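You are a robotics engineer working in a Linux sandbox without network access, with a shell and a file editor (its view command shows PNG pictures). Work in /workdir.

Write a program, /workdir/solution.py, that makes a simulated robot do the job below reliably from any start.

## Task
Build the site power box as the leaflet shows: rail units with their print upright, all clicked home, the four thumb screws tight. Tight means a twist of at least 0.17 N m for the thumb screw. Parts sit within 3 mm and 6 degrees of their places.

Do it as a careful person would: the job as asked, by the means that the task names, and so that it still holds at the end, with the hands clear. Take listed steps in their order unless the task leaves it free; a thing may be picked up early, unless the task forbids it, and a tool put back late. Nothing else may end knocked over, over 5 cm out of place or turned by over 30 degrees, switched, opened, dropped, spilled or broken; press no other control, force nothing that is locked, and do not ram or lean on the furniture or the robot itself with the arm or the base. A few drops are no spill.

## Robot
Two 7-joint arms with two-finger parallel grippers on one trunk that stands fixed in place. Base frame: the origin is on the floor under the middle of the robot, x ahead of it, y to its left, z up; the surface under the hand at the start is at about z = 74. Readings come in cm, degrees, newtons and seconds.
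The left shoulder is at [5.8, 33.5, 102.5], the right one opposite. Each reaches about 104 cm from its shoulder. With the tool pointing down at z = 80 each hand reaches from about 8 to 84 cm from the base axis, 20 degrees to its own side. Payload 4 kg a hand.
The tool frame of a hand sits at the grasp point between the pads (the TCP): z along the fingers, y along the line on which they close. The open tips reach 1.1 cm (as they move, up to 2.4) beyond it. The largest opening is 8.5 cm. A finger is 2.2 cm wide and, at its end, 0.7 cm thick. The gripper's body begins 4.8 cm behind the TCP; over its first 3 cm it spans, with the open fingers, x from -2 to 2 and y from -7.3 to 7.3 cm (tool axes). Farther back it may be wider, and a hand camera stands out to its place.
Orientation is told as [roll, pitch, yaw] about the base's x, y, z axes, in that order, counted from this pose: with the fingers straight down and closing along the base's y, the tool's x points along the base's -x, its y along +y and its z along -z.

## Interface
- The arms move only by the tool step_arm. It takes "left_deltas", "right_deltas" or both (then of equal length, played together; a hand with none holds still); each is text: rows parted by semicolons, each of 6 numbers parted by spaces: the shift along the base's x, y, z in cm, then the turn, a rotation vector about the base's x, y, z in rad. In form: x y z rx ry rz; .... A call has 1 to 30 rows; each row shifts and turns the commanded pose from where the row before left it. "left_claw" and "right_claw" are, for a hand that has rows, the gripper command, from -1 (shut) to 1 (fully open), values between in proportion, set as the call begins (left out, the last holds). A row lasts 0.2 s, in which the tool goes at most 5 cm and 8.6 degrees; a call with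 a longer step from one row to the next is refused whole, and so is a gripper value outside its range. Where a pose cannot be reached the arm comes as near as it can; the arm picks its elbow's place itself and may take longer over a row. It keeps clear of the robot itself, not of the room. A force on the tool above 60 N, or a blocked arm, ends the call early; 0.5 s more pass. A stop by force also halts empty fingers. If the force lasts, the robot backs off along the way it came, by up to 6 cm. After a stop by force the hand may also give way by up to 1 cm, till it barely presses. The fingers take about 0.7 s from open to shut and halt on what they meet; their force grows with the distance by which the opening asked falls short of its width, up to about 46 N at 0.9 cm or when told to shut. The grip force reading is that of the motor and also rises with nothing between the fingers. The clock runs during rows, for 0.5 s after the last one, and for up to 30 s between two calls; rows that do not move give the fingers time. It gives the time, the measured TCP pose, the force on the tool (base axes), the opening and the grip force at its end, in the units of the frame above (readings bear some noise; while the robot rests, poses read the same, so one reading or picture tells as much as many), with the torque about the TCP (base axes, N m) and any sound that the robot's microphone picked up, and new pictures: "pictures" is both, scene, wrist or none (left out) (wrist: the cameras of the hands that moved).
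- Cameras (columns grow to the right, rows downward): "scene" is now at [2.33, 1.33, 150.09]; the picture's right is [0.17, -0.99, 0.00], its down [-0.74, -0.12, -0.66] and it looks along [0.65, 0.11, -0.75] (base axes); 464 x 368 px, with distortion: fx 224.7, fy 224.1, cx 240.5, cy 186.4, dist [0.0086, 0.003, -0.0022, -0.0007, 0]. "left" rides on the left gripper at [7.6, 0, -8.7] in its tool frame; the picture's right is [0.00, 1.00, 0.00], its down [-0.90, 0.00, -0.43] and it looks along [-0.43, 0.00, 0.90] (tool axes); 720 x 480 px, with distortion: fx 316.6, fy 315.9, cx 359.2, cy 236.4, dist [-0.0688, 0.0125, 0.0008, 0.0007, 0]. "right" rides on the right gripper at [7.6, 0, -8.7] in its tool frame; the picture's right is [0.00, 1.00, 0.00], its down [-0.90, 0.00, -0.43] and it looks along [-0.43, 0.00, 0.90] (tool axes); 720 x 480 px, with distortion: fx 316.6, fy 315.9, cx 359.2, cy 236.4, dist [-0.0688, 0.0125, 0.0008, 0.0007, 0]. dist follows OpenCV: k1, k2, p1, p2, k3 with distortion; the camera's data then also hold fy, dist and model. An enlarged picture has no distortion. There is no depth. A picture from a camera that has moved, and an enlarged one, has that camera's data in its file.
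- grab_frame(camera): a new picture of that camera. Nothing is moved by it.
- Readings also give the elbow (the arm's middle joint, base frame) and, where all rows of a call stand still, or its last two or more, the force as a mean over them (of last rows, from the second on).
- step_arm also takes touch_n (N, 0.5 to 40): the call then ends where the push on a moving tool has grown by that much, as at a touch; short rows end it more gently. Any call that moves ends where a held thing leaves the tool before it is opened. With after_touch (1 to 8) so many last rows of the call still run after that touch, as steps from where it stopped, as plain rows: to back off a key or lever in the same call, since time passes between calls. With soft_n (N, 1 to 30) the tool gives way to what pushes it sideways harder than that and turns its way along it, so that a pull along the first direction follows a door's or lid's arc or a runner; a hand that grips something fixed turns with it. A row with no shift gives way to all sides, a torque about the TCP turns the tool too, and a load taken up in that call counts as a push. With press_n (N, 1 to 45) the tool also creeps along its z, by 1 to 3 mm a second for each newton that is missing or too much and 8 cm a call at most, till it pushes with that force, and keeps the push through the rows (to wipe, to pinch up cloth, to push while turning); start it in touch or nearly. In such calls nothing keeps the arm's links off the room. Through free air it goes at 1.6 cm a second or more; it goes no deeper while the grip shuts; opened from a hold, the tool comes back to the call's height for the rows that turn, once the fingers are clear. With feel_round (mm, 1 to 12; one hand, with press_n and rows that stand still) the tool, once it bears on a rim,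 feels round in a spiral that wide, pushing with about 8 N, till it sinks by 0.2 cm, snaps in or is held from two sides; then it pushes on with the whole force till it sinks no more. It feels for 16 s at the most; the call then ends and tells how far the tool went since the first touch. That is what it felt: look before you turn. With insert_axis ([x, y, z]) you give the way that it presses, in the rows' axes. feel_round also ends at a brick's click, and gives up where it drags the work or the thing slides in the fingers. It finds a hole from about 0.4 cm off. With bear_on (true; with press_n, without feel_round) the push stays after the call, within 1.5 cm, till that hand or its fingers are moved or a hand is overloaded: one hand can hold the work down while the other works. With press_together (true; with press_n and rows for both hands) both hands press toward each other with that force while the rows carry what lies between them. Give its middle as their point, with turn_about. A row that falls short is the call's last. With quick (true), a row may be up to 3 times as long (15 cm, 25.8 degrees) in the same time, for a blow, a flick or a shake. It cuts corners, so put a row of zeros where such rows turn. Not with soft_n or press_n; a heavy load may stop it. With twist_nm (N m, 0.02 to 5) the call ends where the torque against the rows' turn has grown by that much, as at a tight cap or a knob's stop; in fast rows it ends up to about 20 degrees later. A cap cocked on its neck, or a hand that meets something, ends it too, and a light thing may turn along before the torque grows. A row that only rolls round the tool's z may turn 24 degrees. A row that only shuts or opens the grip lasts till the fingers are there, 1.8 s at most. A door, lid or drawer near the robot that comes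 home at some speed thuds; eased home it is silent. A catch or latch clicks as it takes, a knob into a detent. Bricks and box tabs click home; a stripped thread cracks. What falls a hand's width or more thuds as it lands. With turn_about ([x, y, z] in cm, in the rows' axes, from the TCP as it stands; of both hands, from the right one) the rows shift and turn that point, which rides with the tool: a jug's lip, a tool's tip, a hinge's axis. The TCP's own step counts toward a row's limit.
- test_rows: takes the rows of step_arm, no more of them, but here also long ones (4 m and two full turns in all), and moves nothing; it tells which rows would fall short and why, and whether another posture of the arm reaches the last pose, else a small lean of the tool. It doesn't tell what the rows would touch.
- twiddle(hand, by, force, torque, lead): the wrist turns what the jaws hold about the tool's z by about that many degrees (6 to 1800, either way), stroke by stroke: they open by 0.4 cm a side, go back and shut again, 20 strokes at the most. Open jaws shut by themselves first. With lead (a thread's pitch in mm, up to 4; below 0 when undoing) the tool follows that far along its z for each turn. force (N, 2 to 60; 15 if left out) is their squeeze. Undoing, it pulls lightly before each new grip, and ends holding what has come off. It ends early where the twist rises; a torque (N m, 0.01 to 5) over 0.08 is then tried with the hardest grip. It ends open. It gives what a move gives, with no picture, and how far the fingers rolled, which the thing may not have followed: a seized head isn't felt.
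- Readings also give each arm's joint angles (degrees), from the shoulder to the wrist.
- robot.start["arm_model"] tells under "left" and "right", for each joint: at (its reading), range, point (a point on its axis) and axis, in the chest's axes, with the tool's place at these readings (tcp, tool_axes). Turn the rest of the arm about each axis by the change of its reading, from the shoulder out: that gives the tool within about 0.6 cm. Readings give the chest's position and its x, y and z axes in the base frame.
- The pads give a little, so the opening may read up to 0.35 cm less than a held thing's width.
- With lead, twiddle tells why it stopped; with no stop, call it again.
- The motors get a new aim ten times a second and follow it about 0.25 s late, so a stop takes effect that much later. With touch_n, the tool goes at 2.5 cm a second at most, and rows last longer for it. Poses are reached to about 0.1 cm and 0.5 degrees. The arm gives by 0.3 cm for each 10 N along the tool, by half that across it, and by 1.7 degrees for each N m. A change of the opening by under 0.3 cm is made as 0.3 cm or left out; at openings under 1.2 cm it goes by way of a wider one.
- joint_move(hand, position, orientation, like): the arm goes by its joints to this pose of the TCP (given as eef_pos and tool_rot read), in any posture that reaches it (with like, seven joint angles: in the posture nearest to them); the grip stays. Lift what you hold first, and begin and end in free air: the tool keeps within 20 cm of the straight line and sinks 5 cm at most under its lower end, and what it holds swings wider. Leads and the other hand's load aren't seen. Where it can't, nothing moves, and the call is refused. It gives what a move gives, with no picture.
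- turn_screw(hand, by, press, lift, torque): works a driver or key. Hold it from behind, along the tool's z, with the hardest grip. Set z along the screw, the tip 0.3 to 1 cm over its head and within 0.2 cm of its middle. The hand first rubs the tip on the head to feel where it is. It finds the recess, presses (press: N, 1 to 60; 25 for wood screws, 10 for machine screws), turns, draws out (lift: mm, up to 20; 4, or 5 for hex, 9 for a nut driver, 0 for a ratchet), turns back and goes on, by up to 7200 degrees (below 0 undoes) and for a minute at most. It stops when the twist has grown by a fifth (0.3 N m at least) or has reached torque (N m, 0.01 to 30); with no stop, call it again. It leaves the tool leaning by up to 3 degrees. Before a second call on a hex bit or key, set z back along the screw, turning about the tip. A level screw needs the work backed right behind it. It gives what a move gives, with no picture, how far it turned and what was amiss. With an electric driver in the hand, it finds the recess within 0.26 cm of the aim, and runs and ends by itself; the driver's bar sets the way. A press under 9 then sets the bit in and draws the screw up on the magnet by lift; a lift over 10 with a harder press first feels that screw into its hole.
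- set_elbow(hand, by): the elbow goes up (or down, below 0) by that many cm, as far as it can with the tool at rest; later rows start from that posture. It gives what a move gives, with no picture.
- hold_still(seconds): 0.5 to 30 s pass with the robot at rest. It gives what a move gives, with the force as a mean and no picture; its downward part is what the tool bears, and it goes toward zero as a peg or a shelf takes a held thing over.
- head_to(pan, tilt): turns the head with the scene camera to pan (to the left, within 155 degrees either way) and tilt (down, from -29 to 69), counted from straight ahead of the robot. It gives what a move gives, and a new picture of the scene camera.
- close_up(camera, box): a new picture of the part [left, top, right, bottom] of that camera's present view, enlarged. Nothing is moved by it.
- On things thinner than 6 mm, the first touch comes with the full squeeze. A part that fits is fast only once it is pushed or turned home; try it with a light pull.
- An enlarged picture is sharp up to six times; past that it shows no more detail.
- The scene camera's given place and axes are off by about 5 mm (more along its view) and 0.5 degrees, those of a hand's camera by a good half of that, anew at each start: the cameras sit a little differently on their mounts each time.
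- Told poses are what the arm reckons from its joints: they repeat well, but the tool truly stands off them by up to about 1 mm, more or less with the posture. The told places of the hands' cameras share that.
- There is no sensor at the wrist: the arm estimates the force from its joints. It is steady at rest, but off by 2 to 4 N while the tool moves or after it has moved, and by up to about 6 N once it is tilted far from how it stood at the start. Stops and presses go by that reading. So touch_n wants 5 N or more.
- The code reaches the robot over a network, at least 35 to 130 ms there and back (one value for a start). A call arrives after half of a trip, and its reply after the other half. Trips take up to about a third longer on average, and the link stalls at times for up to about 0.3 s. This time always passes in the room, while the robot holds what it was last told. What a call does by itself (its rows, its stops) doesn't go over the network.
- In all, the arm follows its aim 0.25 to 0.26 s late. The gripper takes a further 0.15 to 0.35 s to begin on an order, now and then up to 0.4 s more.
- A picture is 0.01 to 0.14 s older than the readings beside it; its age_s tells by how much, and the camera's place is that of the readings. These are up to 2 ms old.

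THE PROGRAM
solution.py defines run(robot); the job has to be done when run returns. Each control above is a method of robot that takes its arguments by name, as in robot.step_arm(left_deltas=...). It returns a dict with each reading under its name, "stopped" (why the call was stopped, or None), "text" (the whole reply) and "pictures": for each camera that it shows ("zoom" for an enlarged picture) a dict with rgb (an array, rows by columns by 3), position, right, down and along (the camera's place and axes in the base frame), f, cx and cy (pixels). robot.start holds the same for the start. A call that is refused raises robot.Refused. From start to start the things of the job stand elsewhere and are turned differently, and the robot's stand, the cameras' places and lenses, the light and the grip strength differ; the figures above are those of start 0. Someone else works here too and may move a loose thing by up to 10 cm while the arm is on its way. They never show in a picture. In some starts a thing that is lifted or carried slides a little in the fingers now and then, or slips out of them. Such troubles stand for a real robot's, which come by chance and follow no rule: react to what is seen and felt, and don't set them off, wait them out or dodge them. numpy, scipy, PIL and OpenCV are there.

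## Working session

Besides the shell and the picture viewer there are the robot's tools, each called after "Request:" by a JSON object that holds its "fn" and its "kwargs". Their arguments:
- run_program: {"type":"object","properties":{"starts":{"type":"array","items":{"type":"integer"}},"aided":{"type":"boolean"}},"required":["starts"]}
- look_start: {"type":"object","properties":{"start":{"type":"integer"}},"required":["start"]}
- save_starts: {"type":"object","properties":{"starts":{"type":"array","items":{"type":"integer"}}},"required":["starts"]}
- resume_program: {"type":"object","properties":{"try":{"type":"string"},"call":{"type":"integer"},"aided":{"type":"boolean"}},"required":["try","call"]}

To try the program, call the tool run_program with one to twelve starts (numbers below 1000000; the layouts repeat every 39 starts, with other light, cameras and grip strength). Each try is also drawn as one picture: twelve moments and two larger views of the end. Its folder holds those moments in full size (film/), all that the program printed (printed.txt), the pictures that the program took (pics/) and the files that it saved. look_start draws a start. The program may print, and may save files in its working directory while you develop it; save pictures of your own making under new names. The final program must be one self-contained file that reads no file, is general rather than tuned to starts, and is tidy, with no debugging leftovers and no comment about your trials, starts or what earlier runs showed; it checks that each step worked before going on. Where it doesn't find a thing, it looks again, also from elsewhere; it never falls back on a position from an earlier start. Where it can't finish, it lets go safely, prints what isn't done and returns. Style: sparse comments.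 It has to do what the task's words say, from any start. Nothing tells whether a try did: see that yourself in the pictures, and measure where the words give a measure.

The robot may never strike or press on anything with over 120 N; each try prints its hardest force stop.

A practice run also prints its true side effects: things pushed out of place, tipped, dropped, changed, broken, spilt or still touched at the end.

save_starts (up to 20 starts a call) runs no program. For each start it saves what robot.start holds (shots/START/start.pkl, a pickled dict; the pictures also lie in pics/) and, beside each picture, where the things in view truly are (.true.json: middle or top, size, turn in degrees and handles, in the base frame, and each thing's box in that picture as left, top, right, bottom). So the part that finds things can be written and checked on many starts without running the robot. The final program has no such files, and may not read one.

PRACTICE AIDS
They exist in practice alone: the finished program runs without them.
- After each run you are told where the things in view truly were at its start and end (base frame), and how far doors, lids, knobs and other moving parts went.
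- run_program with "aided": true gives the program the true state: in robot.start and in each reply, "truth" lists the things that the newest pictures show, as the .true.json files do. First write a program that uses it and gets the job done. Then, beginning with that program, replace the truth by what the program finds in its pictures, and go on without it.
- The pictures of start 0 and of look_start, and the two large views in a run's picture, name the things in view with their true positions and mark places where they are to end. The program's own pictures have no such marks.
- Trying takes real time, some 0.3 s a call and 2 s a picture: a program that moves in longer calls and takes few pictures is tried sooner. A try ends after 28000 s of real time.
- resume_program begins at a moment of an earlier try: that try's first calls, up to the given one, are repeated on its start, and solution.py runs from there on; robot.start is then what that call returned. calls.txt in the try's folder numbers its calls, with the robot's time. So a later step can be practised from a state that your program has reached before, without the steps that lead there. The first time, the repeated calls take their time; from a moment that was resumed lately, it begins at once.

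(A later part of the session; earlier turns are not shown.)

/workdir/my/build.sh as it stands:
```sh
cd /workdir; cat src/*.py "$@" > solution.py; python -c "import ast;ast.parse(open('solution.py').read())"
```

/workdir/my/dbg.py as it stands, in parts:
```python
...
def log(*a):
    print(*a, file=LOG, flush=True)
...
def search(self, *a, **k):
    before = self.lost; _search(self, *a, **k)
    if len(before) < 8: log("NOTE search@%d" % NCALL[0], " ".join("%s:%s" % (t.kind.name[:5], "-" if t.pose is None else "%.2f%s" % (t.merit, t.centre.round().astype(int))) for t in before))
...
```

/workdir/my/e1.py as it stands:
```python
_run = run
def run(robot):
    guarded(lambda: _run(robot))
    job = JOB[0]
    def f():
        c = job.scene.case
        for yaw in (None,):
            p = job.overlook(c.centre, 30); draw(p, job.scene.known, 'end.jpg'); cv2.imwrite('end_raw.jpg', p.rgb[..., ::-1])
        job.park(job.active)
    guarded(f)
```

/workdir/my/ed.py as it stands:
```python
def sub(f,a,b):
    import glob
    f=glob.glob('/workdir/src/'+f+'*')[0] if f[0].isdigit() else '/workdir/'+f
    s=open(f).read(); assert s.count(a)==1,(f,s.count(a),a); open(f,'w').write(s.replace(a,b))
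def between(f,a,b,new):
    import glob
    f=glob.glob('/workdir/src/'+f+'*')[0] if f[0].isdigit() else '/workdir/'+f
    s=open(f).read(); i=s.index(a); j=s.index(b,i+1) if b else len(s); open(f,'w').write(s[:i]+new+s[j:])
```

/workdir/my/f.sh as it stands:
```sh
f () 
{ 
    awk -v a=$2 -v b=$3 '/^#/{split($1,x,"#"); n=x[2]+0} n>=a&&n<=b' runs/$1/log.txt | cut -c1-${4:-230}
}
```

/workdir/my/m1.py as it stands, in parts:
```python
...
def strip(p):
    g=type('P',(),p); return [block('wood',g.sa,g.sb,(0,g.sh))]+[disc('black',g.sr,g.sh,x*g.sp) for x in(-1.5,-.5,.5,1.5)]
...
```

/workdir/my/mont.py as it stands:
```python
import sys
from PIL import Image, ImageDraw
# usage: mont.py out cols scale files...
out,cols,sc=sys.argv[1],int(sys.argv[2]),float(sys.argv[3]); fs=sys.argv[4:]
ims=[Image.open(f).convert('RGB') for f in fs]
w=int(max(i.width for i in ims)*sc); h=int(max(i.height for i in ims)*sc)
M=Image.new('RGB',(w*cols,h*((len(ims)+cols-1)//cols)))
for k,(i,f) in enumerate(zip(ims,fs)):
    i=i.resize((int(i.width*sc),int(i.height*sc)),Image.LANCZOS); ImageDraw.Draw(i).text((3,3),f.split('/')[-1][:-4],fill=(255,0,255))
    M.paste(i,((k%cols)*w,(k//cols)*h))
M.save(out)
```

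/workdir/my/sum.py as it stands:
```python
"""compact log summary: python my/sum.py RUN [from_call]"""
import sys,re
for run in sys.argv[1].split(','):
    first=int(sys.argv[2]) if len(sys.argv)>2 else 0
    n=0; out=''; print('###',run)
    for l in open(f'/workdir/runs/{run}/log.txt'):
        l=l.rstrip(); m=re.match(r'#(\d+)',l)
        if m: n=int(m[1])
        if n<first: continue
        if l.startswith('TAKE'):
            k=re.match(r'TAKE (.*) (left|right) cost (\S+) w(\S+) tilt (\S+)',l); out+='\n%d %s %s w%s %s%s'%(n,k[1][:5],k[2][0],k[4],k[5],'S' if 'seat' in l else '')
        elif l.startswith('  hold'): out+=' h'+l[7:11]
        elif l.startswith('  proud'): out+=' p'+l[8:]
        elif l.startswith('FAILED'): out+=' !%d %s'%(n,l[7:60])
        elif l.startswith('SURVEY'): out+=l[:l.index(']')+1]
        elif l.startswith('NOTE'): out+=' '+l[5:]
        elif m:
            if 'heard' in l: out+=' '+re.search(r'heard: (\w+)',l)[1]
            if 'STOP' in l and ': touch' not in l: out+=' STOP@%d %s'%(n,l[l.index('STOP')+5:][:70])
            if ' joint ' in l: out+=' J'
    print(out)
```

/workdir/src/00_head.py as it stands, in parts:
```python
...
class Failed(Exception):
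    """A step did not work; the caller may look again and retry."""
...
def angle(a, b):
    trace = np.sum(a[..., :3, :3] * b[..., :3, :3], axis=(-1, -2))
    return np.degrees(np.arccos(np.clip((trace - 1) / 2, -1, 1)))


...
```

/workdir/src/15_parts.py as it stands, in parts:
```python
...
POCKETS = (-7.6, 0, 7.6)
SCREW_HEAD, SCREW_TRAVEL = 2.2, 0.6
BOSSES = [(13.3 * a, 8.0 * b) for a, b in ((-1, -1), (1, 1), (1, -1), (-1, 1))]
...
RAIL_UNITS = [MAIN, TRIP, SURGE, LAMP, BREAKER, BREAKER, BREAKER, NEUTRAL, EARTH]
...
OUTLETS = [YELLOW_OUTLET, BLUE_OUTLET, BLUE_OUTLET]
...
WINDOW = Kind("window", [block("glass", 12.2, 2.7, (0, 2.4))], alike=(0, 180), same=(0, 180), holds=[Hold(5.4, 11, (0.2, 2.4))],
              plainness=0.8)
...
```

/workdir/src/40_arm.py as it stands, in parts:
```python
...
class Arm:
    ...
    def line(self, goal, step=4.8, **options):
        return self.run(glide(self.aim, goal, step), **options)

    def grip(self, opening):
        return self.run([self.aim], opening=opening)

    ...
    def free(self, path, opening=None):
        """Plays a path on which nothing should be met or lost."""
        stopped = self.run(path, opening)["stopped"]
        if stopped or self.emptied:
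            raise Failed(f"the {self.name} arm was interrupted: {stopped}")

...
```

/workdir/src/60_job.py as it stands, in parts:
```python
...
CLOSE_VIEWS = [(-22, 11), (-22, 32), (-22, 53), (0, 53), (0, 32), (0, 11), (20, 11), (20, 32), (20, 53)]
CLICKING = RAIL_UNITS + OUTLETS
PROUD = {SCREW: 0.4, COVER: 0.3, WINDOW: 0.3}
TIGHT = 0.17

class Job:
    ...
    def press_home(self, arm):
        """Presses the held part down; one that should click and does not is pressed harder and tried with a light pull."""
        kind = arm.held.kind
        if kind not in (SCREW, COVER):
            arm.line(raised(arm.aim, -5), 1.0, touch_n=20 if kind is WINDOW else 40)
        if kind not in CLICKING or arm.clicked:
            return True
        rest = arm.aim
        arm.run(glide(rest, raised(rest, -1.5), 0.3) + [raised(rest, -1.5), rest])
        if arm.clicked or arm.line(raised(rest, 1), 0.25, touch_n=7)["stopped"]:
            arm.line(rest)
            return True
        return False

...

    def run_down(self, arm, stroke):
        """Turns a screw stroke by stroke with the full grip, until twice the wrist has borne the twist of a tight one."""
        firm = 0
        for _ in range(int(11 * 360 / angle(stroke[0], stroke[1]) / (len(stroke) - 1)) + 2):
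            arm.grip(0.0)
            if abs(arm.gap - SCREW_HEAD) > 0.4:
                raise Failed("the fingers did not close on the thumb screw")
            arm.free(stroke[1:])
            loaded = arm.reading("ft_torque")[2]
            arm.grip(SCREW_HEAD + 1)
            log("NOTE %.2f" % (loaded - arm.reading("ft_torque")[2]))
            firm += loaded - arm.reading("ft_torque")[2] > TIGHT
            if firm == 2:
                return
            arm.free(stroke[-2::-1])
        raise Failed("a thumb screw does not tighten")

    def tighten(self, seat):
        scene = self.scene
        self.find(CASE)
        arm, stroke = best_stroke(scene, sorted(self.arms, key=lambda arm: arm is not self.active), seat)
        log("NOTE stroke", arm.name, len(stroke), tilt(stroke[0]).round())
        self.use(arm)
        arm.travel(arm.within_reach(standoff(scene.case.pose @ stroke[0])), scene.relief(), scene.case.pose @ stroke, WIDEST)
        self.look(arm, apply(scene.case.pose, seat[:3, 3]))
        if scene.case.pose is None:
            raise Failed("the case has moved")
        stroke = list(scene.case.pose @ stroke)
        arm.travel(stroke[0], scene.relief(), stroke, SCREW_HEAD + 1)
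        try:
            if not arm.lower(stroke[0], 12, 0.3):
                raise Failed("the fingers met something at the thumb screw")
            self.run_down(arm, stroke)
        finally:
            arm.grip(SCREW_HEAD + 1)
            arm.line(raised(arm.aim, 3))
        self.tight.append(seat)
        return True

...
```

View /workdir/runs/017_start7/end.jpg

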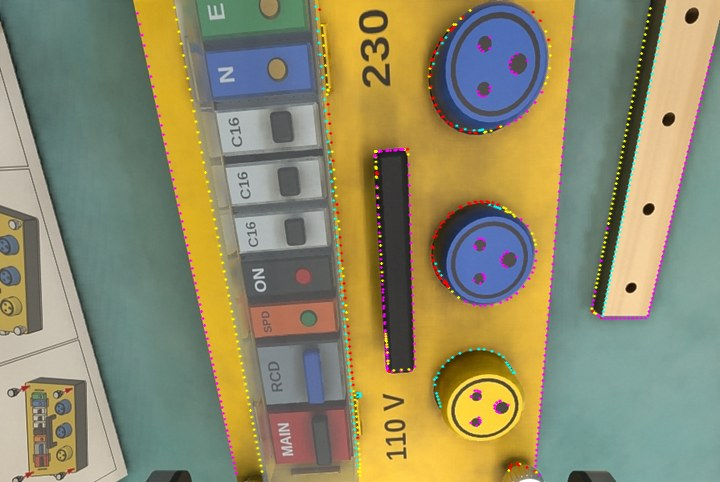

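```bash
cd /workdir; grep -A3 "twidd" runs/017_start7/log.txt | grep "^#" | cut -c1-250; . my/f.sh; f 017_start7 733 775 150
```

```text
#867 1665s twidd by=200 force=60 torque=0.2 | [47.78  9.81 83.42] t0 F[ 0.  0. -0.] g3.19  fingers rolled: 200.0 / strokes: 2
#868 1693s twidd by=200 force=60 torque=0.3 | [47.73  9.86 83.43] t1 F[ 1. -1. -1.] g3.24 STOP the twist at the wrist rose to the torque asked for fingers rolled: 164.0 / strokes: 3 / stopped: the twist at the wrist rose to the torque asked for
#869 1718s twidd by=200 force=60 torque=0.45 | [47.68  9.79 83.43] t1 F[ 0.  0. -1.] g3.24  fingers rolled: 200.0 / strokes: 3
#870 1739s twidd by=200 force=60 torque=1.5 | [47.7   9.77 83.43] t1 F[ 1.  1. -0.] g3.24  fingers rolled: 200.0 / strokes: 3
#733 1390s step_ Rdeltas=8 | [ 65.74 -15.68  83.39] t0 F[-1. -1. -1.] g3.24  
#734 1391s step_ Rdeltas=1 Rclaw=-1.0 | [ 65.73 -15.66  83.38] t0 F[-2. -0. -1.] g2.21  
#735 1394s step_ Rdeltas=8 | [ 65.69 -15.55  83.36] t0 F[ 1. -1.  0.] g2.21  
#736 1395s step_ Rdeltas=1 Rclaw=-0.25 | [ 65.67 -15.6   83.37] t0 F[0. 0. 0.] g3.24  
NOTE 0.17
#737 1398s step_ Rdeltas=8 | [ 65.71 -15.66  83.42] t0 F[-2. -1. -2.] g3.24  
#738 1399s step_ Rdeltas=1 Rclaw=-1.0 | [ 65.71 -15.66  83.38] t0 F[-1. -1. -2.] g2.21  
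#739 1402s step_ Rdeltas=8 | [ 65.66 -15.46  83.45] t0 F[-1. -1.  1.] g2.21  
#740 1403s step_ Rdeltas=1 Rclaw=-0.25 | [ 65.65 -15.65  83.36] t0 F[-0. -1.  1.] g3.24  
NOTE 0.22
#741 1406s step_ Rdeltas=8 | [ 65.7  -15.68  83.41] t0 F[-1. -2.  1.] g3.24  
#742 1407s step_ Rdeltas=1 Rclaw=-1.0 | [ 65.7  -15.58  83.42] t0 F[-2. -1.  1.] g2.21  
#743 1410s step_ Rdeltas=8 | [ 65.68 -15.46  83.45] t0 F[ 0. -1.  1.] g2.21  
#744 1411s step_ Rdeltas=1 Rclaw=-0.25 | [ 65.66 -15.64  83.35] t0 F[ 1. -1.  0.] g3.24  
NOTE 0.25
#745 1412s step_ Rdeltas=1 Rclaw=-0.25 | [ 65.66 -15.63  83.37] t0 F[ 1. -1.  0.] g3.24  
#746 1412s step_ Rdeltas=1 | [ 65.7  -15.59  86.39] t0 F[-0. -2. -2.] g3.24  
NOTE stroke right 9 0.0
#747 1418s step_ Rdeltas=26 Rclaw=1.0 | [ 49.82 -16.75  91.32] t0 F[-2. -1.  0.] g8.52  
  look v748 odd [] screw  0.67 d0.00o 
#749 1420s step_ Rdeltas=2 Rclaw=-0.25 | [ 49.71 -16.82  87.15] t0 F[0. 1. 0.] g3.17  
#750 1422s step_ Rdeltas=2 touch_n=12 | [ 49.63 -16.7   83.34] t0 F[-0. -2. -0.] g3.17  
#751 1424s step_ Rdeltas=1 Rclaw=-1.0 | [ 49.73 -16.73  83.46] t0 F[ 1. -2.  0.] g2.16  
#752 1427s step_ Rdeltas=8 | [ 49.73 -16.96  83.42] t0 F[ 2. -5. -0.] g2.16  
#753 1428s step_ Rdeltas=1 Rclaw=-0.25 | [ 49.73 -16.96  83.42] t0 F[-0. -0. -0.] g3.19  
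NOTE 0.03
#754 1431s step_ Rdeltas=8 | [ 49.72 -16.72  83.4 ] t0 F[-2. -1.  1.] g3.19  
#755 1432s step_ Rdeltas=1 Rclaw=-1.0 | [ 49.72 -16.65  83.42] t0 F[-1. -0.  1.] g2.16  
#756 1435s step_ Rdeltas=8 | [ 49.71 -16.99  83.37] t0 F[ 0. -8.  0.] g2.16  
#757 1437s step_ Rdeltas=1 Rclaw=-0.25 | [ 49.71 -16.99  83.38] t0 F[ 1. -2. -0.] g3.19  
NOTE -0.09
#758 1439s step_ Rdeltas=8 | [ 49.76 -16.75  83.46] t0 F[-2. -0.  1.] g3.19  
#759 1441s step_ Rdeltas=1 Rclaw=-1.0 | [ 49.71 -16.73  83.45] t0 F[-3. -1.  1.] g2.16  
#760 1443s step_ Rdeltas=8 | [ 49.67 -16.86  83.42] t0 F[ 0. -8. -1.] g2.16  
#761 1445s step_ Rdeltas=1 Rclaw=-0.25 | [ 49.66 -16.85  83.43] t0 F[ 1. -1.  1.] g3.19  
NOTE 0.01
#762 1448s step_ Rdeltas=8 | [ 49.77 -16.69  83.45] t0 F[-2. -0.  1.] g3.19  
#763 1450s step_ Rdeltas=1 Rclaw=-1.0 | [ 49.66 -16.69  83.44] t0 F[-2. -1. -1.] g2.16  
#764 1452s step_ Rdeltas=8 | [ 49.64 -16.84  83.36] t0 F[-3. -8. -2.] g2.16  
#765 1454s step_ Rdeltas=1 Rclaw=-0.25 | [ 49.64 -16.83  83.38] t0 F[-0. -1. -2.] g3.19  
NOTE -0.02
#766 1457s step_ Rdeltas=8 | [ 49.76 -16.72  83.44] t0 F[-0. -1.  1.] g3.19  
#767 1458s step_ Rdeltas=1 Rclaw=-1.0 | [ 49.64 -16.7   83.44] t0 F[-2. -1.  2.] g2.16  
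#768 1461s step_ Rdeltas=8 | [ 49.6  -16.83  83.35] t0 F[-6. -5.  1.] g2.16  
#769 1463s step_ Rdeltas=1 Rclaw=-0.25 | [ 49.61 -16.81  83.37] t0 F[-2. -1.  1.] g3.24  
NOTE 0.19
#770 1466s step_ Rdeltas=8 | [ 49.72 -16.73  83.47] t0 F[-1. -0.  2.] g3.24  
#771 1467s step_ Rdeltas=1 Rclaw=-1.0 | [ 49.63 -16.7   83.45] t0 F[-3. -2.  1.] g2.16  
#772 1470s step_ Rdeltas=8 | [ 49.59 -16.8   83.39] t0 F[-4. -6.  2.] g2.16  
#773 1472s step_ Rdeltas=1 Rclaw=-0.25 | [ 49.58 -16.79  83.39] t0 F[ 1. -2. -1.] g3.24  
NOTE 0.16
#774 1474s step_ Rdeltas=8 | [ 49.71 -16.7   83.45] t0 F[-1. -2. -0.] g3.24  
#775 1476s step_ Rdeltas=1 Rclaw=-1.0 | [ 49.6  -16.72  83.45] t0 F[-2. -4. -0.] g2.16  
```

```bash
cd /workdir/my
python3 - <<'E'
from ed import *
between('60','    def run_down(self','    def tighten(self','''    def run_down(self, arm, stroke):
        """Turns a screw with the full grip: first the length of its thread, then until a slow twist meets the torque."""
        sweep = angle(stroke[0], stroke[1]) * (len(stroke) - 1)
        for count in range(int(2 * SCREW_TURN / sweep)):
            arm.grip(0.0)
            if abs(arm.gap - SCREW_HEAD) > 0.4:
                raise Failed("the fingers did not close on the thumb screw")
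            if count * sweep > SCREW_TURN + 90:
                reply = arm.line(stroke[2] if sweep > 20 * len(stroke) else stroke[4], 2.0, twist_nm=TIGHT)
                log("NOTE twist", count, (reply["stopped"] or "no")[:18])
                if "torque" in (reply["stopped"] or ""):
                    return
                arm.line(stroke[0])
            arm.free(stroke[1:])
            arm.grip(SCREW_HEAD + 1)
            arm.free(stroke[-2::-1])
        raise Failed("a thumb screw does not tighten")

''')
sub('60','''                reply = arm.line(stroke[2] if sweep > 20 * len(stroke) else stroke[4], 2.0, twist_nm=TIGHT)
                log("NOTE twist", count, (reply["stopped"] or "no")[:18])
                if "torque" in (reply["stopped"] or ""):
                    return
                arm.line(stroke[0])
            arm.free(stroke[1:])
''','''                stopped = arm.line(stroke[probe], 1.7, twist_nm=TIGHT)["stopped"] or ""
                log("NOTE twist", count, stopped[:18])
                if "torque" in stopped:
                    return
            arm.free(stroke[1 + probe * (count * sweep > SCREW_TURN + 90):])
''')
between('60','    def run_down(self','    def tighten(self','''    def run_down(self, arm, stroke):
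        """Turns a screw with the full grip: first past the length of its thread, then until a slow twist meets the torque."""
        step = angle(stroke[0], stroke[1])
        for turned in np.arange(0, 2 * SCREW_TURN, step * (len(stroke) - 1)):
            arm.grip(0.0)
            if abs(arm.gap - SCREW_HEAD) > 0.4:
                raise Failed("the fingers did not close on the thumb screw")
            slow = round(22 / step) if turned > SCREW_TURN + 90 else 0
            if slow and "torque" in (arm.line(stroke[slow], 1.7, twist_nm=TIGHT)["stopped"] or ""):
                return
            arm.free(stroke[slow + 1:])
            arm.grip(SCREW_HEAD + 1)
            arm.free(stroke[-2::-1])
        raise Failed("a thumb screw does not tighten")

''')
sub('60','TIGHT = 0.17','TIGHT = 0.22')
sub('60','CLICKING = RAIL_UNITS + OUTLETS','CLICKING = RAIL_UNITS + OUTLETS + [WINDOW]')
sub('60','touch_n=20 if kind is WINDOW else 40','touch_n=40')
sub('15','SCREW_HEAD, SCREW_TRAVEL = 2.2, 0.6','SCREW_HEAD, SCREW_TRAVEL, SCREW_TURN = 2.2, 0.6, 2160')
sub('my/sum.py',"""if 'STOP' in l and ': touch' not in l:""","""if 'twist_nm' in l: out+=' T'+(re.search(r'STOP +(\\d+)',l)[1] if 'STOP' in l else '-')
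            elif 'STOP' in l and ': touch' not in l:""")
E
cd ..; bash my/build.sh my/dbg.py my/e1.py; df -h /workdir | tail -1; du -sh runs
```

```text
/dev/vda        252G  2.2G   80G   3% /
483M	runs
```

Request:
{"fn": "run_program", "kwargs": {"starts": [40,44,47,48,50,52,53,55], "aided": true}}

```text
start 40: the program ran to its end; ended at 697 s after 352 calls; force stops 0; side effects: power earth is still touched; picture: runs/018_start40/film.png
truly, at the start (base frame, cm): power box case middle [58.5, 6.5, 76.7], turned -93.0 degrees; copper busbar middle [40.0, 5.0, 75.4], turned -90.0 degrees; cable gland middle [40.6, 16.8, 75.7], turned -126.0 degrees; power box cover middle [70.5, 50.6, 76.2], turned -100.0 degrees; main switch middle [75.3, -7.9, 75.8], turned -178.0 degrees; earth leakage trip middle [76.8, -19.6, 75.8], turned 16.0 degrees; surge arrester middle [68.3, -31.3, 74.9], turned -124.0 degrees; supply lamp middle [53.9, -34.4, 74.9], turned 83.0 degrees; circuit breaker middle [35.3, -8.0, 74.9], turned -179.0 degrees; circuit breaker middle [82.4, -34.8, 74.9], turned 133.0 degrees; circuit breaker middle [49.0, -48.5, 74.9], turned 111.0 degrees; neutral block middle [59.1, -14.7, 74.9], turned -84.0 degrees; earth block middle [68.4, -44.8, 74.9], turned 125.0 degrees; yellow site outlet middle [45.7, -14.1, 76.6], turned 176.0 degrees; blue site outlet middle [47.2, -22.4, 77.9], turned -83.0 degrees; blue site outlet middle [56.2, -23.9, 76.6], turned 135.0 degrees
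truly, at the end (base frame, cm): power box case middle [58.6, 6.5, 76.7], turned -93.0 degrees; copper busbar middle [57.9, 6.6, 76.0], turned 87.0 degrees; cable gland middle [59.3, 20.8, 77.7], turned -93.0 degrees; power box cover middle [70.5, 50.6, 76.2], turned -100.0 degrees; main switch middle [63.3, 16.0, 78.0], turned -93.0 degrees; earth leakage trip middle [63.1, 12.0, 78.0], turned -93.0 degrees; surge arrester middle [62.9, 8.9, 77.6], turned -93.0 degrees; supply lamp middle [62.8, 6.7, 77.6], turned -93.0 degrees; circuit breaker middle [62.4, 0.1, 78.0], turned -93.0 degrees; circuit breaker middle [62.7, 4.5, 78.0], turned -93.0 degrees; circuit breaker middle [62.5, 2.3, 78.0], turned -93.0 degrees; neutral block middle [62.3, -2.1, 77.6], turned -93.0 degrees; earth block middle [62.6, -13.9, 78.9], turned -93.0 degrees; yellow site outlet middle [45.7, -14.1, 76.6], turned 176.0 degrees; blue site outlet middle [47.2, -22.4, 77.9], turned -83.0 degrees; blue site outlet middle [56.2, -23.9, 76.6], turned 135.0 degrees
TypeError: 'NoneType' object is not subscriptable
calls 352 cpu 113 real 840
AttributeError: 'NoneType' object has no attribute 'ndim'
calls 352 cpu 113 real 840

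start 44: the program ran to its end; ended at 1067 s after 518 calls; force stops 0; side effects: none; picture: runs/018_start44/film.png
truly, at the start (base frame, cm): power box case middle [65.0, 10.0, 76.7], turned -90.0 degrees; copper busbar middle [47.9, 18.5, 75.4], turned 50.0 degrees; cable gland middle [52.7, 33.4, 75.7], turned 149.0 degrees; power box cover middle [73.7, 51.6, 76.2], turned -167.0 degrees; main switch middle [80.5, -41.0, 75.8], turned -122.0 degrees; earth leakage trip middle [69.2, -19.4, 75.8], turned 66.0 degrees; surge arrester middle [83.2, -22.1, 74.9], turned 64.0 degrees; supply lamp middle [72.6, -31.2, 77.0], turned -105.0 degrees; circuit breaker middle [63.9, -8.6, 77.4], turned -107.0 degrees; circuit breaker middle [61.4, -38.7, 74.9], turned -123.0 degrees; circuit breaker middle [80.6, -10.5, 74.9], turned -21.0 degrees; neutral block middle [57.8, -15.5, 74.9], turned -100.0 degrees; earth block middle [58.2, -24.1, 74.9], turned 101.0 degrees; yellow site outlet middle [46.1, -11.3, 76.6], turned -41.0 degrees; blue site outlet middle [46.7, -41.2, 76.6], turned 44.0 degrees; blue site outlet middle [46.2, -27.6, 76.6], turned -143.0 degrees
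truly, at the end (base frame, cm): power box case middle [64.9, 10.1, 76.7], turned -90.0 degrees; copper busbar middle [64.2, 10.2, 76.0], turned -91.0 degrees; cable gland middle [65.1, 24.4, 77.7], turned -90.0 degrees; power box cover middle [64.9, 10.1, 81.0], turned -90.0 degrees; main switch middle [69.2, 19.8, 78.0], turned -90.0 degrees; earth leakage trip middle [69.2, 15.8, 78.0], turned -90.0 degrees; surge arrester middle [69.2, 12.7, 77.6], turned -90.0 degrees; supply lamp middle [69.1, 10.5, 77.6], turned -90.0 degrees; circuit breaker middle [69.1, 8.3, 78.0], turned -90.0 degrees; circuit breaker middle [69.1, 6.1, 78.0], turned -90.0 degrees; circuit breaker middle [69.1, 3.9, 78.0], turned -91.0 degrees; neutral block middle [69.1, 1.7, 77.6], turned -90.0 degrees; earth block middle [69.1, -0.5, 77.6], turned -90.0 degrees; yellow site outlet middle [59.6, 17.7, 78.5], turned -90.0 degrees; blue site outlet middle [59.5, 2.5, 78.5], turned -91.0 degrees; blue site outlet middle [59.5, 10.1, 78.5], turned -90.0 degrees
Stopped, as no way to take the thumb screw.
Not done: thumb screw not fitted, window not fitted, thumb screws not all tight
calls 515 cpu 173 real 1226
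calls 518 cpu 173 real 1231

start 47: the program ran to its end; ended at 2345 s after 1314 calls; force stops 0; side effects: none; picture: runs/018_start47/film.png
truly, at the start (base frame, cm): power box case middle [54.3, 15.2, 76.7], turned -90.0 degrees; copper busbar middle [37.3, 6.5, 75.4], turned 94.0 degrees; cable gland middle [35.9, 36.6, 75.7], turned 95.0 degrees; power box cover middle [68.9, 58.3, 76.2], turned 143.0 degrees; main switch middle [69.1, 22.6, 75.8], turned -142.0 degrees; earth leakage trip middle [74.8, -18.1, 75.8], turned 20.0 degrees; surge arrester middle [66.7, -6.4, 74.9], turned -36.0 degrees; supply lamp middle [57.0, -27.3, 74.9], turned -172.0 degrees; circuit breaker middle [42.4, -19.8, 74.9], turned 117.0 degrees; circuit breaker middle [42.0, -12.5, 74.9], turned 95.0 degrees; circuit breaker middle [54.4, -12.5, 74.9], turned 174.0 degrees; neutral block middle [74.5, -29.5, 74.9], turned -163.0 degrees; earth block middle [46.6, -27.7, 74.9], turned 82.0 degrees; yellow site outlet middle [44.7, -4.4, 76.6], turned -10.0 degrees; blue site outlet middle [46.6, -36.6, 76.6], turned 0.0 degrees; blue site outlet middle [36.5, -30.5, 76.6], turned -23.0 degrees
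truly, at the end (base frame, cm): power box case middle [54.4, 15.2, 76.7], turned -90.0 degrees; copper busbar middle [53.7, 15.3, 76.0], turned -90.0 degrees; cable gland middle [54.2, 29.6, 77.7], turned 91.0 degrees; power box cover middle [54.4, 15.2, 81.0], turned -90.0 degrees; main switch middle [58.5, 25.0, 78.0], turned -90.0 degrees; earth leakage trip middle [58.6, 21.0, 78.0], turned -90.0 degrees; surge arrester middle [58.6, 17.9, 77.6], turned -90.0 degrees; supply lamp middle [58.6, 15.7, 77.6], turned -90.0 degrees; circuit breaker middle [58.6, 9.1, 78.0], turned -90.0 degrees; circuit breaker middle [58.6, 11.3, 78.0], turned -90.0 degrees; circuit breaker middle [58.6, 13.5, 78.0], turned -90.0 degrees; neutral block middle [58.6, 6.9, 77.6], turned -90.0 degrees; earth block middle [58.6, 4.7, 77.6], turned -90.0 degrees; yellow site outlet middle [48.9, 22.8, 78.5], turned -90.0 degrees; blue site outlet middle [49.0, 15.2, 78.5], turned -90.0 degrees; blue site outlet middle [49.0, 7.6, 78.5], turned -89.0 degrees
Stopped, as the case is not to be seen.
Not done: thumb screw not fitted, thumb screw not fitted, window not fitted, thumb screws not all tight
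calls 1314 cpu 468 real 2576
AttributeError: 'NoneType' object has no attribute 'ndim'
calls 1314 cpu 468 real 2576

start 48: the program ran to its end; ended at 1647 s after 818 calls; force stops 0; side effects: none; picture: runs/018_start48/film.png
truly, at the start (base frame, cm): power box case middle [61.1, 9.8, 76.7], turned -89.0 degrees; copper busbar middle [47.8, 21.4, 75.4], turned 97.0 degrees; cable gland middle [41.0, 27.9, 75.7], turned -48.0 degrees; power box cover middle [63.2, 41.5, 76.2], turned -88.0 degrees; main switch middle [64.8, -10.8, 77.4], turned -78.0 degrees; earth leakage trip middle [61.1, -25.4, 75.8], turned 64.0 degrees; surge arrester middle [55.2, -42.3, 74.9], turned 65.0 degrees; supply lamp middle [80.1, -35.2, 74.9], turned -65.0 degrees; circuit breaker middle [48.6, -2.2, 77.4], turned 0.0 degrees; circuit breaker middle [65.9, -18.9, 74.9], turned 82.0 degrees; circuit breaker middle [53.5, -11.1, 74.9], turned 100.0 degrees; neutral block middle [84.6, -15.7, 74.9], turned -144.0 degrees; earth block middle [68.5, -42.9, 74.9], turned -138.0 degrees; yellow site outlet middle [50.6, -17.9, 76.6], turned -166.0 degrees; blue site outlet middle [41.1, -18.0, 76.6], turned 61.0 degrees; blue site outlet middle [40.2, -33.0, 76.6], turned -111.0 degrees
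truly, at the end (base frame, cm): power box case middle [61.1, 9.9, 76.7], turned -89.0 degrees; copper busbar middle [60.4, 9.9, 76.0], turned -89.0 degrees; cable gland middle [61.0, 24.2, 77.7], turned -89.0 degrees; power box cover middle [61.1, 9.9, 81.0], turned -90.0 degrees; main switch middle [65.2, 19.6, 78.0], turned -90.0 degrees; earth leakage trip middle [65.3, 15.6, 78.0], turned -89.0 degrees; surge arrester middle [65.3, 12.5, 77.6], turned -90.0 degrees; supply lamp middle [65.3, 10.3, 77.6], turned -89.0 degrees; circuit breaker middle [65.3, 8.1, 78.0], turned -89.0 degrees; circuit breaker middle [65.4, 3.7, 78.0], turned -90.0 degrees; circuit breaker middle [65.4, 5.9, 78.0], turned -90.0 degrees; neutral block middle [65.4, 1.5, 77.6], turned -90.0 degrees; earth block middle [65.4, -0.7, 77.6], turned -89.0 degrees; yellow site outlet middle [55.6, 17.4, 78.5], turned -89.0 degrees; blue site outlet middle [55.8, 2.2, 78.5], turned -90.0 degrees; blue site outlet middle [55.7, 9.8, 78.5], turned -90.0 degrees
The power box is built.
calls 814 cpu 171 real 2454
calls 817 cpu 172 real 2459

start 50: the program ran to its end; ended at 1888 s after 926 calls; force stops 0; side effects: none; picture: runs/018_start50/film.png
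truly, at the start (base frame, cm): power box case middle [60.0, -5.0, 76.7], turned -90.0 degrees; copper busbar middle [38.1, -8.2, 75.4], turned -79.0 degrees; cable gland middle [34.3, 23.2, 75.7], turned 146.0 degrees; power box cover middle [65.2, 33.1, 76.2], turned -88.0 degrees; main switch middle [53.7, -45.8, 75.8], turned -58.0 degrees; earth leakage trip middle [67.0, -33.0, 77.4], turned -90.0 degrees; surge arrester middle [79.1, -33.9, 74.9], turned 71.0 degrees; supply lamp middle [50.1, -56.8, 74.9], turned 4.0 degrees; circuit breaker middle [61.0, -53.8, 74.9], turned 107.0 degrees; circuit breaker middle [63.6, -24.9, 74.9], turned -120.0 degrees; circuit breaker middle [60.9, -37.6, 74.9], turned 80.0 degrees; neutral block middle [73.6, -47.4, 74.9], turned -112.0 degrees; earth block middle [39.6, -27.9, 74.9], turned 8.0 degrees; yellow site outlet middle [50.3, -25.6, 76.6], turned 0.0 degrees; blue site outlet middle [49.3, -34.5, 76.6], turned -175.0 degrees; blue site outlet middle [41.1, -46.7, 76.6], turned -42.0 degrees
truly, at the end (base frame, cm): power box case middle [60.0, -5.0, 76.7], turned -90.0 degrees; copper busbar middle [59.4, -4.9, 76.0], turned 90.0 degrees; cable gland middle [60.1, 9.3, 77.7], turned -90.0 degrees; power box cover middle [62.2, 12.8, 80.9], turned -90.0 degrees; main switch middle [64.2, 4.7, 78.0], turned -90.0 degrees; earth leakage trip middle [64.2, 0.7, 78.0], turned -90.0 degrees; surge arrester middle [64.2, -2.4, 77.6], turned -90.0 degrees; supply lamp middle [64.2, -4.6, 77.6], turned -90.0 degrees; circuit breaker middle [64.2, -6.8, 78.0], turned -90.0 degrees; circuit breaker middle [64.2, -11.2, 78.0], turned -90.0 degrees; circuit breaker middle [64.2, -9.0, 78.0], turned -90.0 degrees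; neutral block middle [64.2, -13.4, 77.6], turned -90.0 degrees; earth block middle [64.3, -15.6, 77.6], turned -90.0 degrees; yellow site outlet middle [54.6, 2.6, 78.5], turned -90.0 degrees; blue site outlet middle [54.6, -12.6, 78.5], turned -90.0 degrees; blue site outlet middle [54.6, -5.0, 78.5], turned -90.0 degrees
Stopped, as the case is not to be seen.
Not done: cover not fitted, thumb screw not fitted, thumb screw not fitted, thumb screw not fitted, thumb screw not fitted, window not fitted, thumb screws not all tight
calls 926 cpu 524 real 2173
AttributeError: 'NoneType' object has no attribute 'ndim'
calls 926 cpu 524 real 2173

start 52: the program ran to its end; ended at 669 s after 509 calls; force stops 0; side effects: none; picture: runs/018_start52/film.png
truly, at the start (base frame, cm): power box case middle [60.0, 10.0, 76.7], turned -90.0 degrees; copper busbar middle [42.4, 15.8, 75.4], turned -96.0 degrees; cable gland middle [50.4, 38.2, 75.7], turned -155.0 degrees; power box cover middle [72.1, 44.4, 76.2], turned -172.0 degrees; main switch middle [65.0, -9.5, 75.8], turned 76.0 degrees; earth leakage trip middle [75.6, -14.0, 75.8], turned -8.0 degrees; surge arrester middle [56.9, -39.8, 74.9], turned -109.0 degrees; supply lamp middle [41.8, -40.4, 74.9], turned -127.0 degrees; circuit breaker middle [54.5, -12.6, 74.9], turned 24.0 degrees; circuit breaker middle [80.7, -35.9, 74.9], turned -56.0 degrees; circuit breaker middle [55.5, -20.4, 77.4], turned -90.0 degrees; neutral block middle [53.1, -28.8, 77.0], turned -120.0 degrees; earth block middle [64.8, -29.6, 74.9], turned -66.0 degrees; yellow site outlet middle [41.7, -10.0, 76.6], turned -38.0 degrees; blue site outlet middle [42.5, -19.6, 77.9], turned -91.0 degrees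; blue site outlet middle [42.5, -27.8, 76.6], turned -14.0 degrees
truly, at the end (base frame, cm): power box case middle [60.0, 10.0, 76.7], turned -90.0 degrees; copper busbar middle [59.3, 10.1, 76.0], turned 90.0 degrees; cable gland middle [60.0, 24.4, 77.7], turned -90.0 degrees; power box cover middle [72.1, 44.4, 76.2], turned -172.0 degrees; main switch middle [50.9, 28.4, 77.4], turned 90.0 degrees; earth leakage trip middle [75.6, -14.0, 75.8], turned -8.0 degrees; surge arrester middle [56.9, -39.8, 74.9], turned -109.0 degrees; supply lamp middle [41.8, -40.4, 74.9], turned -127.0 degrees; circuit breaker middle [54.5, -12.6, 74.9], turned 24.0 degrees; circuit breaker middle [80.7, -35.9, 74.9], turned -56.0 degrees; circuit breaker middle [55.5, -20.4, 77.4], turned -90.0 degrees; neutral block middle [53.1, -28.8, 77.0], turned -120.0 degrees; earth block middle [64.8, -29.6, 74.9], turned -66.0 degrees; yellow site outlet middle [41.7, -10.0, 76.6], turned -38.0 degrees; blue site outlet middle [42.5, -19.6, 77.9], turned -91.0 degrees; blue site outlet middle [42.5, -27.8, 76.6], turned -14.0 degrees
Stopped, as the main switch could not be made out.
Not done: main switch not fitted, earth leakage trip not fitted, surge arrester not fitted, supply lamp not fitted, circuit breaker not fitted, circuit breaker not fitted, circuit breaker not fitted, neutral block not fitted, earth block not fitted, yellow outlet not fitted, blue outlet not fitted, blue outlet not fitted, cover not fitted, thumb screw not fitted, thumb screw not fitted, thumb screw not fitted, thumb screw not fitted, window not fitted, thumb screws not all tight
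calls 506 cpu 227 real 963
calls 509 cpu 227 real 968

start 53: the program ran to its end; ended at 1571 s after 1165 calls; force stops 0; side effects: none; picture: runs/018_start53/film.png
truly, at the start (base frame, cm): power box case middle [49.7, 11.8, 76.7], turned 90.0 degrees; copper busbar middle [30.7, 3.2, 75.4], turned -82.0 degrees; cable gland middle [29.9, 16.3, 75.7], turned 45.0 degrees; power box cover middle [51.7, 47.3, 76.2], turned -95.0 degrees; main switch middle [55.8, -18.4, 75.8], turned 170.0 degrees; earth leakage trip middle [58.7, -35.1, 75.8], turned -82.0 degrees; surge arrester middle [71.7, -18.1, 74.9], turned 45.0 degrees; supply lamp middle [42.9, -41.0, 74.9], turned 41.0 degrees; circuit breaker middle [54.4, -7.9, 77.4], turned -80.0 degrees; circuit breaker middle [55.2, -28.8, 77.4], turned -71.0 degrees; circuit breaker middle [44.9, -31.4, 74.9], turned -89.0 degrees; neutral block middle [28.4, -32.2, 74.9], turned -87.0 degrees; earth block middle [66.2, -43.3, 74.9], turned -104.0 degrees; yellow site outlet middle [40.1, -9.0, 76.6], turned 128.0 degrees; blue site outlet middle [36.2, -26.2, 76.6], turned -26.0 degrees; blue site outlet middle [30.0, -41.6, 76.6], turned 103.0 degrees
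truly, at the end (base frame, cm): power box case middle [49.8, 11.7, 76.7], turned 90.0 degrees; copper busbar middle [50.5, 11.8, 76.0], turned -90.0 degrees; cable gland middle [49.9, -2.6, 77.7], turned 90.0 degrees; power box cover middle [51.7, 47.3, 76.2], turned -95.0 degrees; main switch middle [58.6, -15.0, 77.4], turned 150.0 degrees; earth leakage trip middle [58.7, -35.1, 75.8], turned -82.0 degrees; surge arrester middle [71.7, -18.1, 74.9], turned 45.0 degrees; supply lamp middle [42.9, -41.0, 74.9], turned 41.0 degrees; circuit breaker middle [54.4, -7.9, 77.4], turned -80.0 degrees; circuit breaker middle [55.2, -28.8, 77.4], turned -71.0 degrees; circuit breaker middle [44.9, -31.4, 74.9], turned -89.0 degrees; neutral block middle [28.4, -32.2, 74.9], turned -87.0 degrees; earth block middle [66.2, -43.3, 74.9], turned -104.0 degrees; yellow site outlet middle [40.1, -9.0, 76.6], turned 128.0 degrees; blue site outlet middle [36.2, -26.2, 76.6], turned -26.0 degrees; blue site outlet middle [30.0, -41.6, 76.6], turned 103.0 degrees
Stopped, as the main switch could not be made out.
Not done: main switch not fitted, earth leakage trip not fitted, surge arrester not fitted, supply lamp not fitted, circuit breaker not fitted, circuit breaker not fitted, circuit breaker not fitted, neutral block not fitted, earth block not fitted, yellow outlet not fitted, blue outlet not fitted, blue outlet not fitted, cover not fitted, thumb screw not fitted, thumb screw not fitted, thumb screw not fitted, thumb screw not fitted, window not fitted, thumb screws not all tight
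calls 1162 cpu 315 real 1769
calls 1165 cpu 315 real 1774

start 55: the program ran to its end; ended at 1055 s after 530 calls; force stops 0; side effects: none; picture: runs/018_start55/film.png
truly, at the start (base frame, cm): power box case middle [59.0, 23.1, 76.7], turned 68.0 degrees; copper busbar middle [35.3, 11.2, 75.4], turned -83.0 degrees; cable gland middle [34.2, 26.4, 75.7], turned -126.0 degrees; power box cover middle [61.8, 57.8, 76.2], turned 35.0 degrees; main switch middle [63.9, -19.3, 75.8], turned -165.0 degrees; earth leakage trip middle [57.1, 1.3, 75.8], turned 92.0 degrees; surge arrester middle [52.3, -23.9, 74.9], turned 172.0 degrees; supply lamp middle [43.2, -21.0, 74.9], turned 174.0 degrees; circuit breaker middle [48.9, -5.4, 74.9], turned -96.0 degrees; circuit breaker middle [50.5, -10.2, 77.4], turned -90.0 degrees; circuit breaker middle [52.2, -37.1, 74.9], turned 6.0 degrees; neutral block middle [34.1, -10.4, 74.9], turned -56.0 degrees; earth block middle [68.2, -6.2, 74.9], turned -106.0 degrees; yellow site outlet middle [39.3, -1.8, 76.6], turned -173.0 degrees; blue site outlet middle [77.1, -22.7, 76.6], turned -152.0 degrees; blue site outlet middle [35.7, -27.8, 76.6], turned 53.0 degrees
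truly, at the end (base frame, cm): power box case middle [59.0, 23.2, 76.7], turned 68.0 degrees; copper busbar middle [59.6, 22.9, 76.0], turned -112.0 degrees; cable gland middle [53.7, 9.9, 77.7], turned -112.0 degrees; power box cover middle [59.0, 23.2, 81.0], turned 68.0 degrees; main switch middle [51.5, 15.8, 78.0], turned 68.0 degrees; earth leakage trip middle [53.0, 19.5, 78.0], turned 68.0 degrees; surge arrester middle [54.1, 22.3, 77.6], turned 68.0 degrees; supply lamp middle [55.0, 24.4, 77.6], turned 68.0 degrees; circuit breaker middle [56.6, 28.4, 78.0], turned 68.0 degrees; circuit breaker middle [55.8, 26.4, 78.0], turned 68.0 degrees; circuit breaker middle [57.4, 30.5, 78.0], turned 67.0 degrees; neutral block middle [58.3, 32.5, 77.6], turned 68.0 degrees; earth block middle [59.1, 34.6, 77.6], turned 68.0 degrees; yellow site outlet middle [61.1, 14.1, 78.5], turned 68.0 degrees; blue site outlet middle [64.0, 21.1, 78.5], turned 68.0 degrees; blue site outlet middle [66.9, 28.2, 78.5], turned 68.0 degrees
Stopped, as no way to take the thumb screw.
Not done: thumb screw not fitted, window not fitted, thumb screws not all tight
calls 526 cpu 195 real 1267
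calls 529 cpu 195 real 1271
```

```bash
cd /workdir; python3 my/sum.py 018_start48 | cut -c1-330; python3 my/sum.py 018_start40 | cut -c1-330 | tail -12;  tail -22 runs/018_start40/log.txt | cut -c1-200 | head -12
```

```text
### 018_start48
 search@28 thumb:0.77[40 18 75] thumb:- search@30 thumb:- search@32 thumb:- search@34 thumb:- search@36 thumb:- search@38 thumb:- search@40 thumb:- search@42 thumb:- search@44 thumb:- search@47 thumb:- search@49 thumb:0.65[ 41 -10  75]SURVEY lost []
51 cable l w3.4 0/0S h0.46 p-0.02 p-0.07 lost@65 cover 0.22 search@67 cover:- search@69 cover:- search@71 cover:- search@73 cover:0.60[62 49 76]
74 busba l w0.7 0/0S h0.63 p0.03 p-0.39
87 main  l w4.5 15/15S h0.93 p0.14 snap p-0.04
101 earth r w4.5 30/60 h0.84
114 earth l w4.5 0/0S h0.94 p0.09 snap p-0.10
130 surge r w4.5 60/30 h0.94
144 surge l w4.5 0/0S h0.97 p0.12 snap p-0.09
158 suppl r w4.4 15/15 !161 the fingers met something at the supply lamp
162 suppl r w4.4 15/15 !166 the fingers met something at the supply lamp
167 suppl r w4.4 30/30 !170 the fingers met something at the supply lamp
171 suppl r w4.4 30/30 !174 the fingers met something at the supply lamp
175 suppl r w4.4 0/0 !180 the fingers met something at the supply lamp
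181 suppl r w4.4 15/15 h0.96
194 suppl r w4.5 45/45 h0.84 lost@208 suppl 0.33 search@210 suppl:0.63[ 68 -10  77] lost@212 suppl 0.44 search@214 suppl:0.66[ 68 -10  77]
215 suppl l w4.5 15/15S h0.59 p-0.00 snap p-0.15
229 circu l w4.5 0/0S h0.99 p0.13 snap p-0.09
243 circu l w4.5 0/0 h0.94 J
257 circu l w4.5 45/45 h0.89
269 circu l w4.5 0/0S h0.97 p0.10 snap p-0.04
283 circu r w4.5 30/60 h0.68
296 circu l w4.5 0/0S h0.97 p0.07 snap p-0.21
310 neutr r w4.5 45/45 h0.83
323 neutr l w4.5 0/0S h0.98 p0.13 snap p-0.12
337 earth r w4.5 45/45 h0.87
349 earth r w4.5 0/0S h0.66 p0.02 snap p-0.15
362 yello r w4.4 20/60 h0.86
375 yello l w4.4 0/0S h0.80 p0.10 snap p-0.07
388 blue  l w4.4 35/45 h0.84
401 blue  r w4.4 0/0S h0.95 p0.04 snap p-0.19
414 blue  r w4.4 20/60 h0.71
427 blue  l w4.4 0/0S h0.89 p0.03 snap p-0.21
440 cover l w1.3 0/0S h0.98 p0.04 p0.04
452 thumb l w2.2 30/60S !458 joint_move was refused: it found no way there; nothin h0.82
465 thumb l w2.2 30/60S h0.72 p0.08 p0.08
478 thumb r w2.2 15/15 h0.91
490 thumb r w2.2 45/45S h0.94 p-0.03 p-0.03
504 thumb l w2.2 30/60S h0.72 p0.70 p0.28 p0.28
519 thumb l w2.2 30/60S h0.61 p-0.02 p-0.02 stroke left 9 0.0 T2 stroke right 19 15.0 T2 stroke right 9 0.0 T- T- T6 stroke left 9 0.0 T2
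800 windo l w5.4 0/0S h0.13 p0.11 snap p-0.02
210 suppl r w4.5 15/15S h0.48 p0.33 snap p-0.05
223 circu r w4.5 45/45 STOP@228  2 : the held thing left the tool; the commanded pose is now the measu !228 the right arm was interrupted: stopped in row 2 (righ lost@228 circu 0.91 search@230 circu:0.72[ 82 -35  75]
231 circu r w4.5 45/45 h0.87
243 circu r w4.5 0/0S h0.95 p0.07 snap p-0.11
256 circu r w4.5 45/45 h0.88
268 circu r w4.5 0/0S h0.98 p0.12 snap p-0.92
282 circu l w4.5 30/60 h0.85
294 circu l w4.5 0/0S h0.95 p0.16 snap p-0.09
308 neutr r w4.5 0/0 h0.73
320 neutr r w4.5 45/45 h0.62
332 neutr r w4.5 0/0S h0.97 p0.03 snap p-0.14
345 earth r w4.5 45/45 lost@352 case 0.42 h0.84 !351 the case has moved
  File "solution.py", line 1359, in free_spots
    spots = (pose(places)[:, None] @ yawed(heading(self.scene.case.pose) + np.arange(0, 360, 30)) @ rest).reshape(-1, 4, 4)
                                           ~~~~~~~^^^^^^^^^^^^^^^^^^^^^^
  File "solution.py", line 101, in heading
    return np.degrees(np.arctan2(m[..., 1, 0], m[..., 0, 0]))
                                 ~^^^^^^^^^^^
TypeError: 'NoneType' object is not subscriptable

Traceback (most recent call last):
  File "solution.py", line 1906, in guarded
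    try: f()
         ~^^
```

```bash
cd /workdir; python3 my/sum.py 018_start52 | cut -c1-900; python3 my/sum.py 018_start53 | cut -c1-900
```

```text
### 018_start52
 search@28 leafl:- busba:0.75[42 16 75] circu:- thumb:- search@30 leafl:- circu:0.96[ 56 -20  77] thumb:- search@32 leafl:- thumb:0.68[ 36 -20  75] search@34 leafl:- search@36 leafl:0.73[91 13 87]SURVEY lost []
37 cable l w3.4 0/0S h0.46 p0.03 p0.01
50 busba l w1.0 0/0S h0.58 p0.02 p-0.26
64 main  r w4.4 0/0 h0.88
77 main  l w4.5 30/60 h0.88 lost@90 main  0.39 search@92 main :- search@94 main :0.67[51 28 77] lost@96 main  0.38 search@98 main :- search@100 main :0.69[51 28 77] lost@102 main  0.40 search@104 main :- search@106 main :0.70[51 28 77] lost@108 main  0.37 search@110 main :- search@112 main :0.68[51 28 77] lost@114 main  0.39 search@116 main :- search@118 main :0.68[51 28 77] lost@120 main  0.39 search@122 main :- search@124 main :0.67[51 28 77] lost@126 main  0.40 !125 the main switch could not be made out search@128 main :- search@130 main :0.69[51 28 77] lost@132 main  0.37 search@134 main :- search@136 main :0.66[51 28 77] lost@138 main  0.37 search@140 main :- search@142 main :0.67[51 28 77] lost@144 main  0.39 search@146 main :- search@148 main :0.68[51 28 77] lost@150 main  0.38 search@152 main :- search@154 main :0.66[51 28 77] lost@156 main  0.38 search@158 main :- search@160 mai
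### 018_start53
 search@31 thumb:0.64[31 24 75]SURVEY lost []
33 cable r w3.4 0/0S h0.49 p-0.02 p-0.06
47 busba l w1.0 0/0S h0.65 p-0.01 p-0.19
60 main  l w4.5 45/45 h0.76 lost@74 main  0.39 search@76 main :- search@78 main :- search@80 main :- search@82 main :- search@84 main :- search@86 main :0.71[ 59 -15  77] lost@88 main  0.44 search@90 main :- search@92 main :- search@94 main :- search@96 main :- search@98 main :- search@100 main :0.71[ 59 -15  77] lost@102 main  0.42 search@104 main :- search@106 main :- search@108 main :- search@110 main :- search@112 main :- search@114 main :0.71[ 59 -15  77] lost@116 main  0.42 search@118 main :- search@120 main :- search@122 main :- search@124 main :- search@126 main :- search@128 main :0.71[ 59 -15  77] lost@130 main  0.40 search@132 main :- search@134 main :- search@136 main :- search@138 main :- search@140 main :- search@142 main :0.71[ 59 -15  77] lost@144 main  0.41 search@146 main :- search@148 main :- search@150 main :- search@152 main :- search@154 main :- search@156 main :0.7
```

```bash
cd /workdir/runs; python3 ../my/mont.py /tmp/m.jpg 3 0.7 018_start52/v090.jpg 018_start53/v074.jpg 018_start40/v35[12].jpg 018_start48/v06[45].jpg 018_start48/v20[78].jpg 018_start48/v157.jpg; ls 018_start52/v09* 018_start53/v07* 018_start40/v35* 018_start48/v06* 018_start48/v20* 018_start48/v15*
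```

```text
018_start40/v352.jpg
018_start48/v065.jpg
018_start48/v151.jpg
018_start48/v159.jpg
018_start48/v201.jpg
018_start48/v208.jpg
018_start52/v090.jpg
018_start52/v096.jpg
018_start53/v074.jpgTraceback (most recent call last):
  File "/workdir/runs/../my/mont.py", line 5, in <module>
    ims=[Image.open(f).convert('RGB') for f in fs]
         ~~~~~~~~~~^^^
    fp = builtins.open(filename, "rb")
FileNotFoundError: [Errno 2] No such file or directory: '018_start48/v157.jpg'
```

```bash
cd /workdir/runs; python3 ../my/mont.py /tmp/m.jpg 3 0.7 018_start52/v090.jpg 018_start53/v074.jpg 018_start40/v352.jpg 018_start48/v065.jpg 018_start48/v208.jpg 018_start48/v159.jpg
```

```text
(no output)
```

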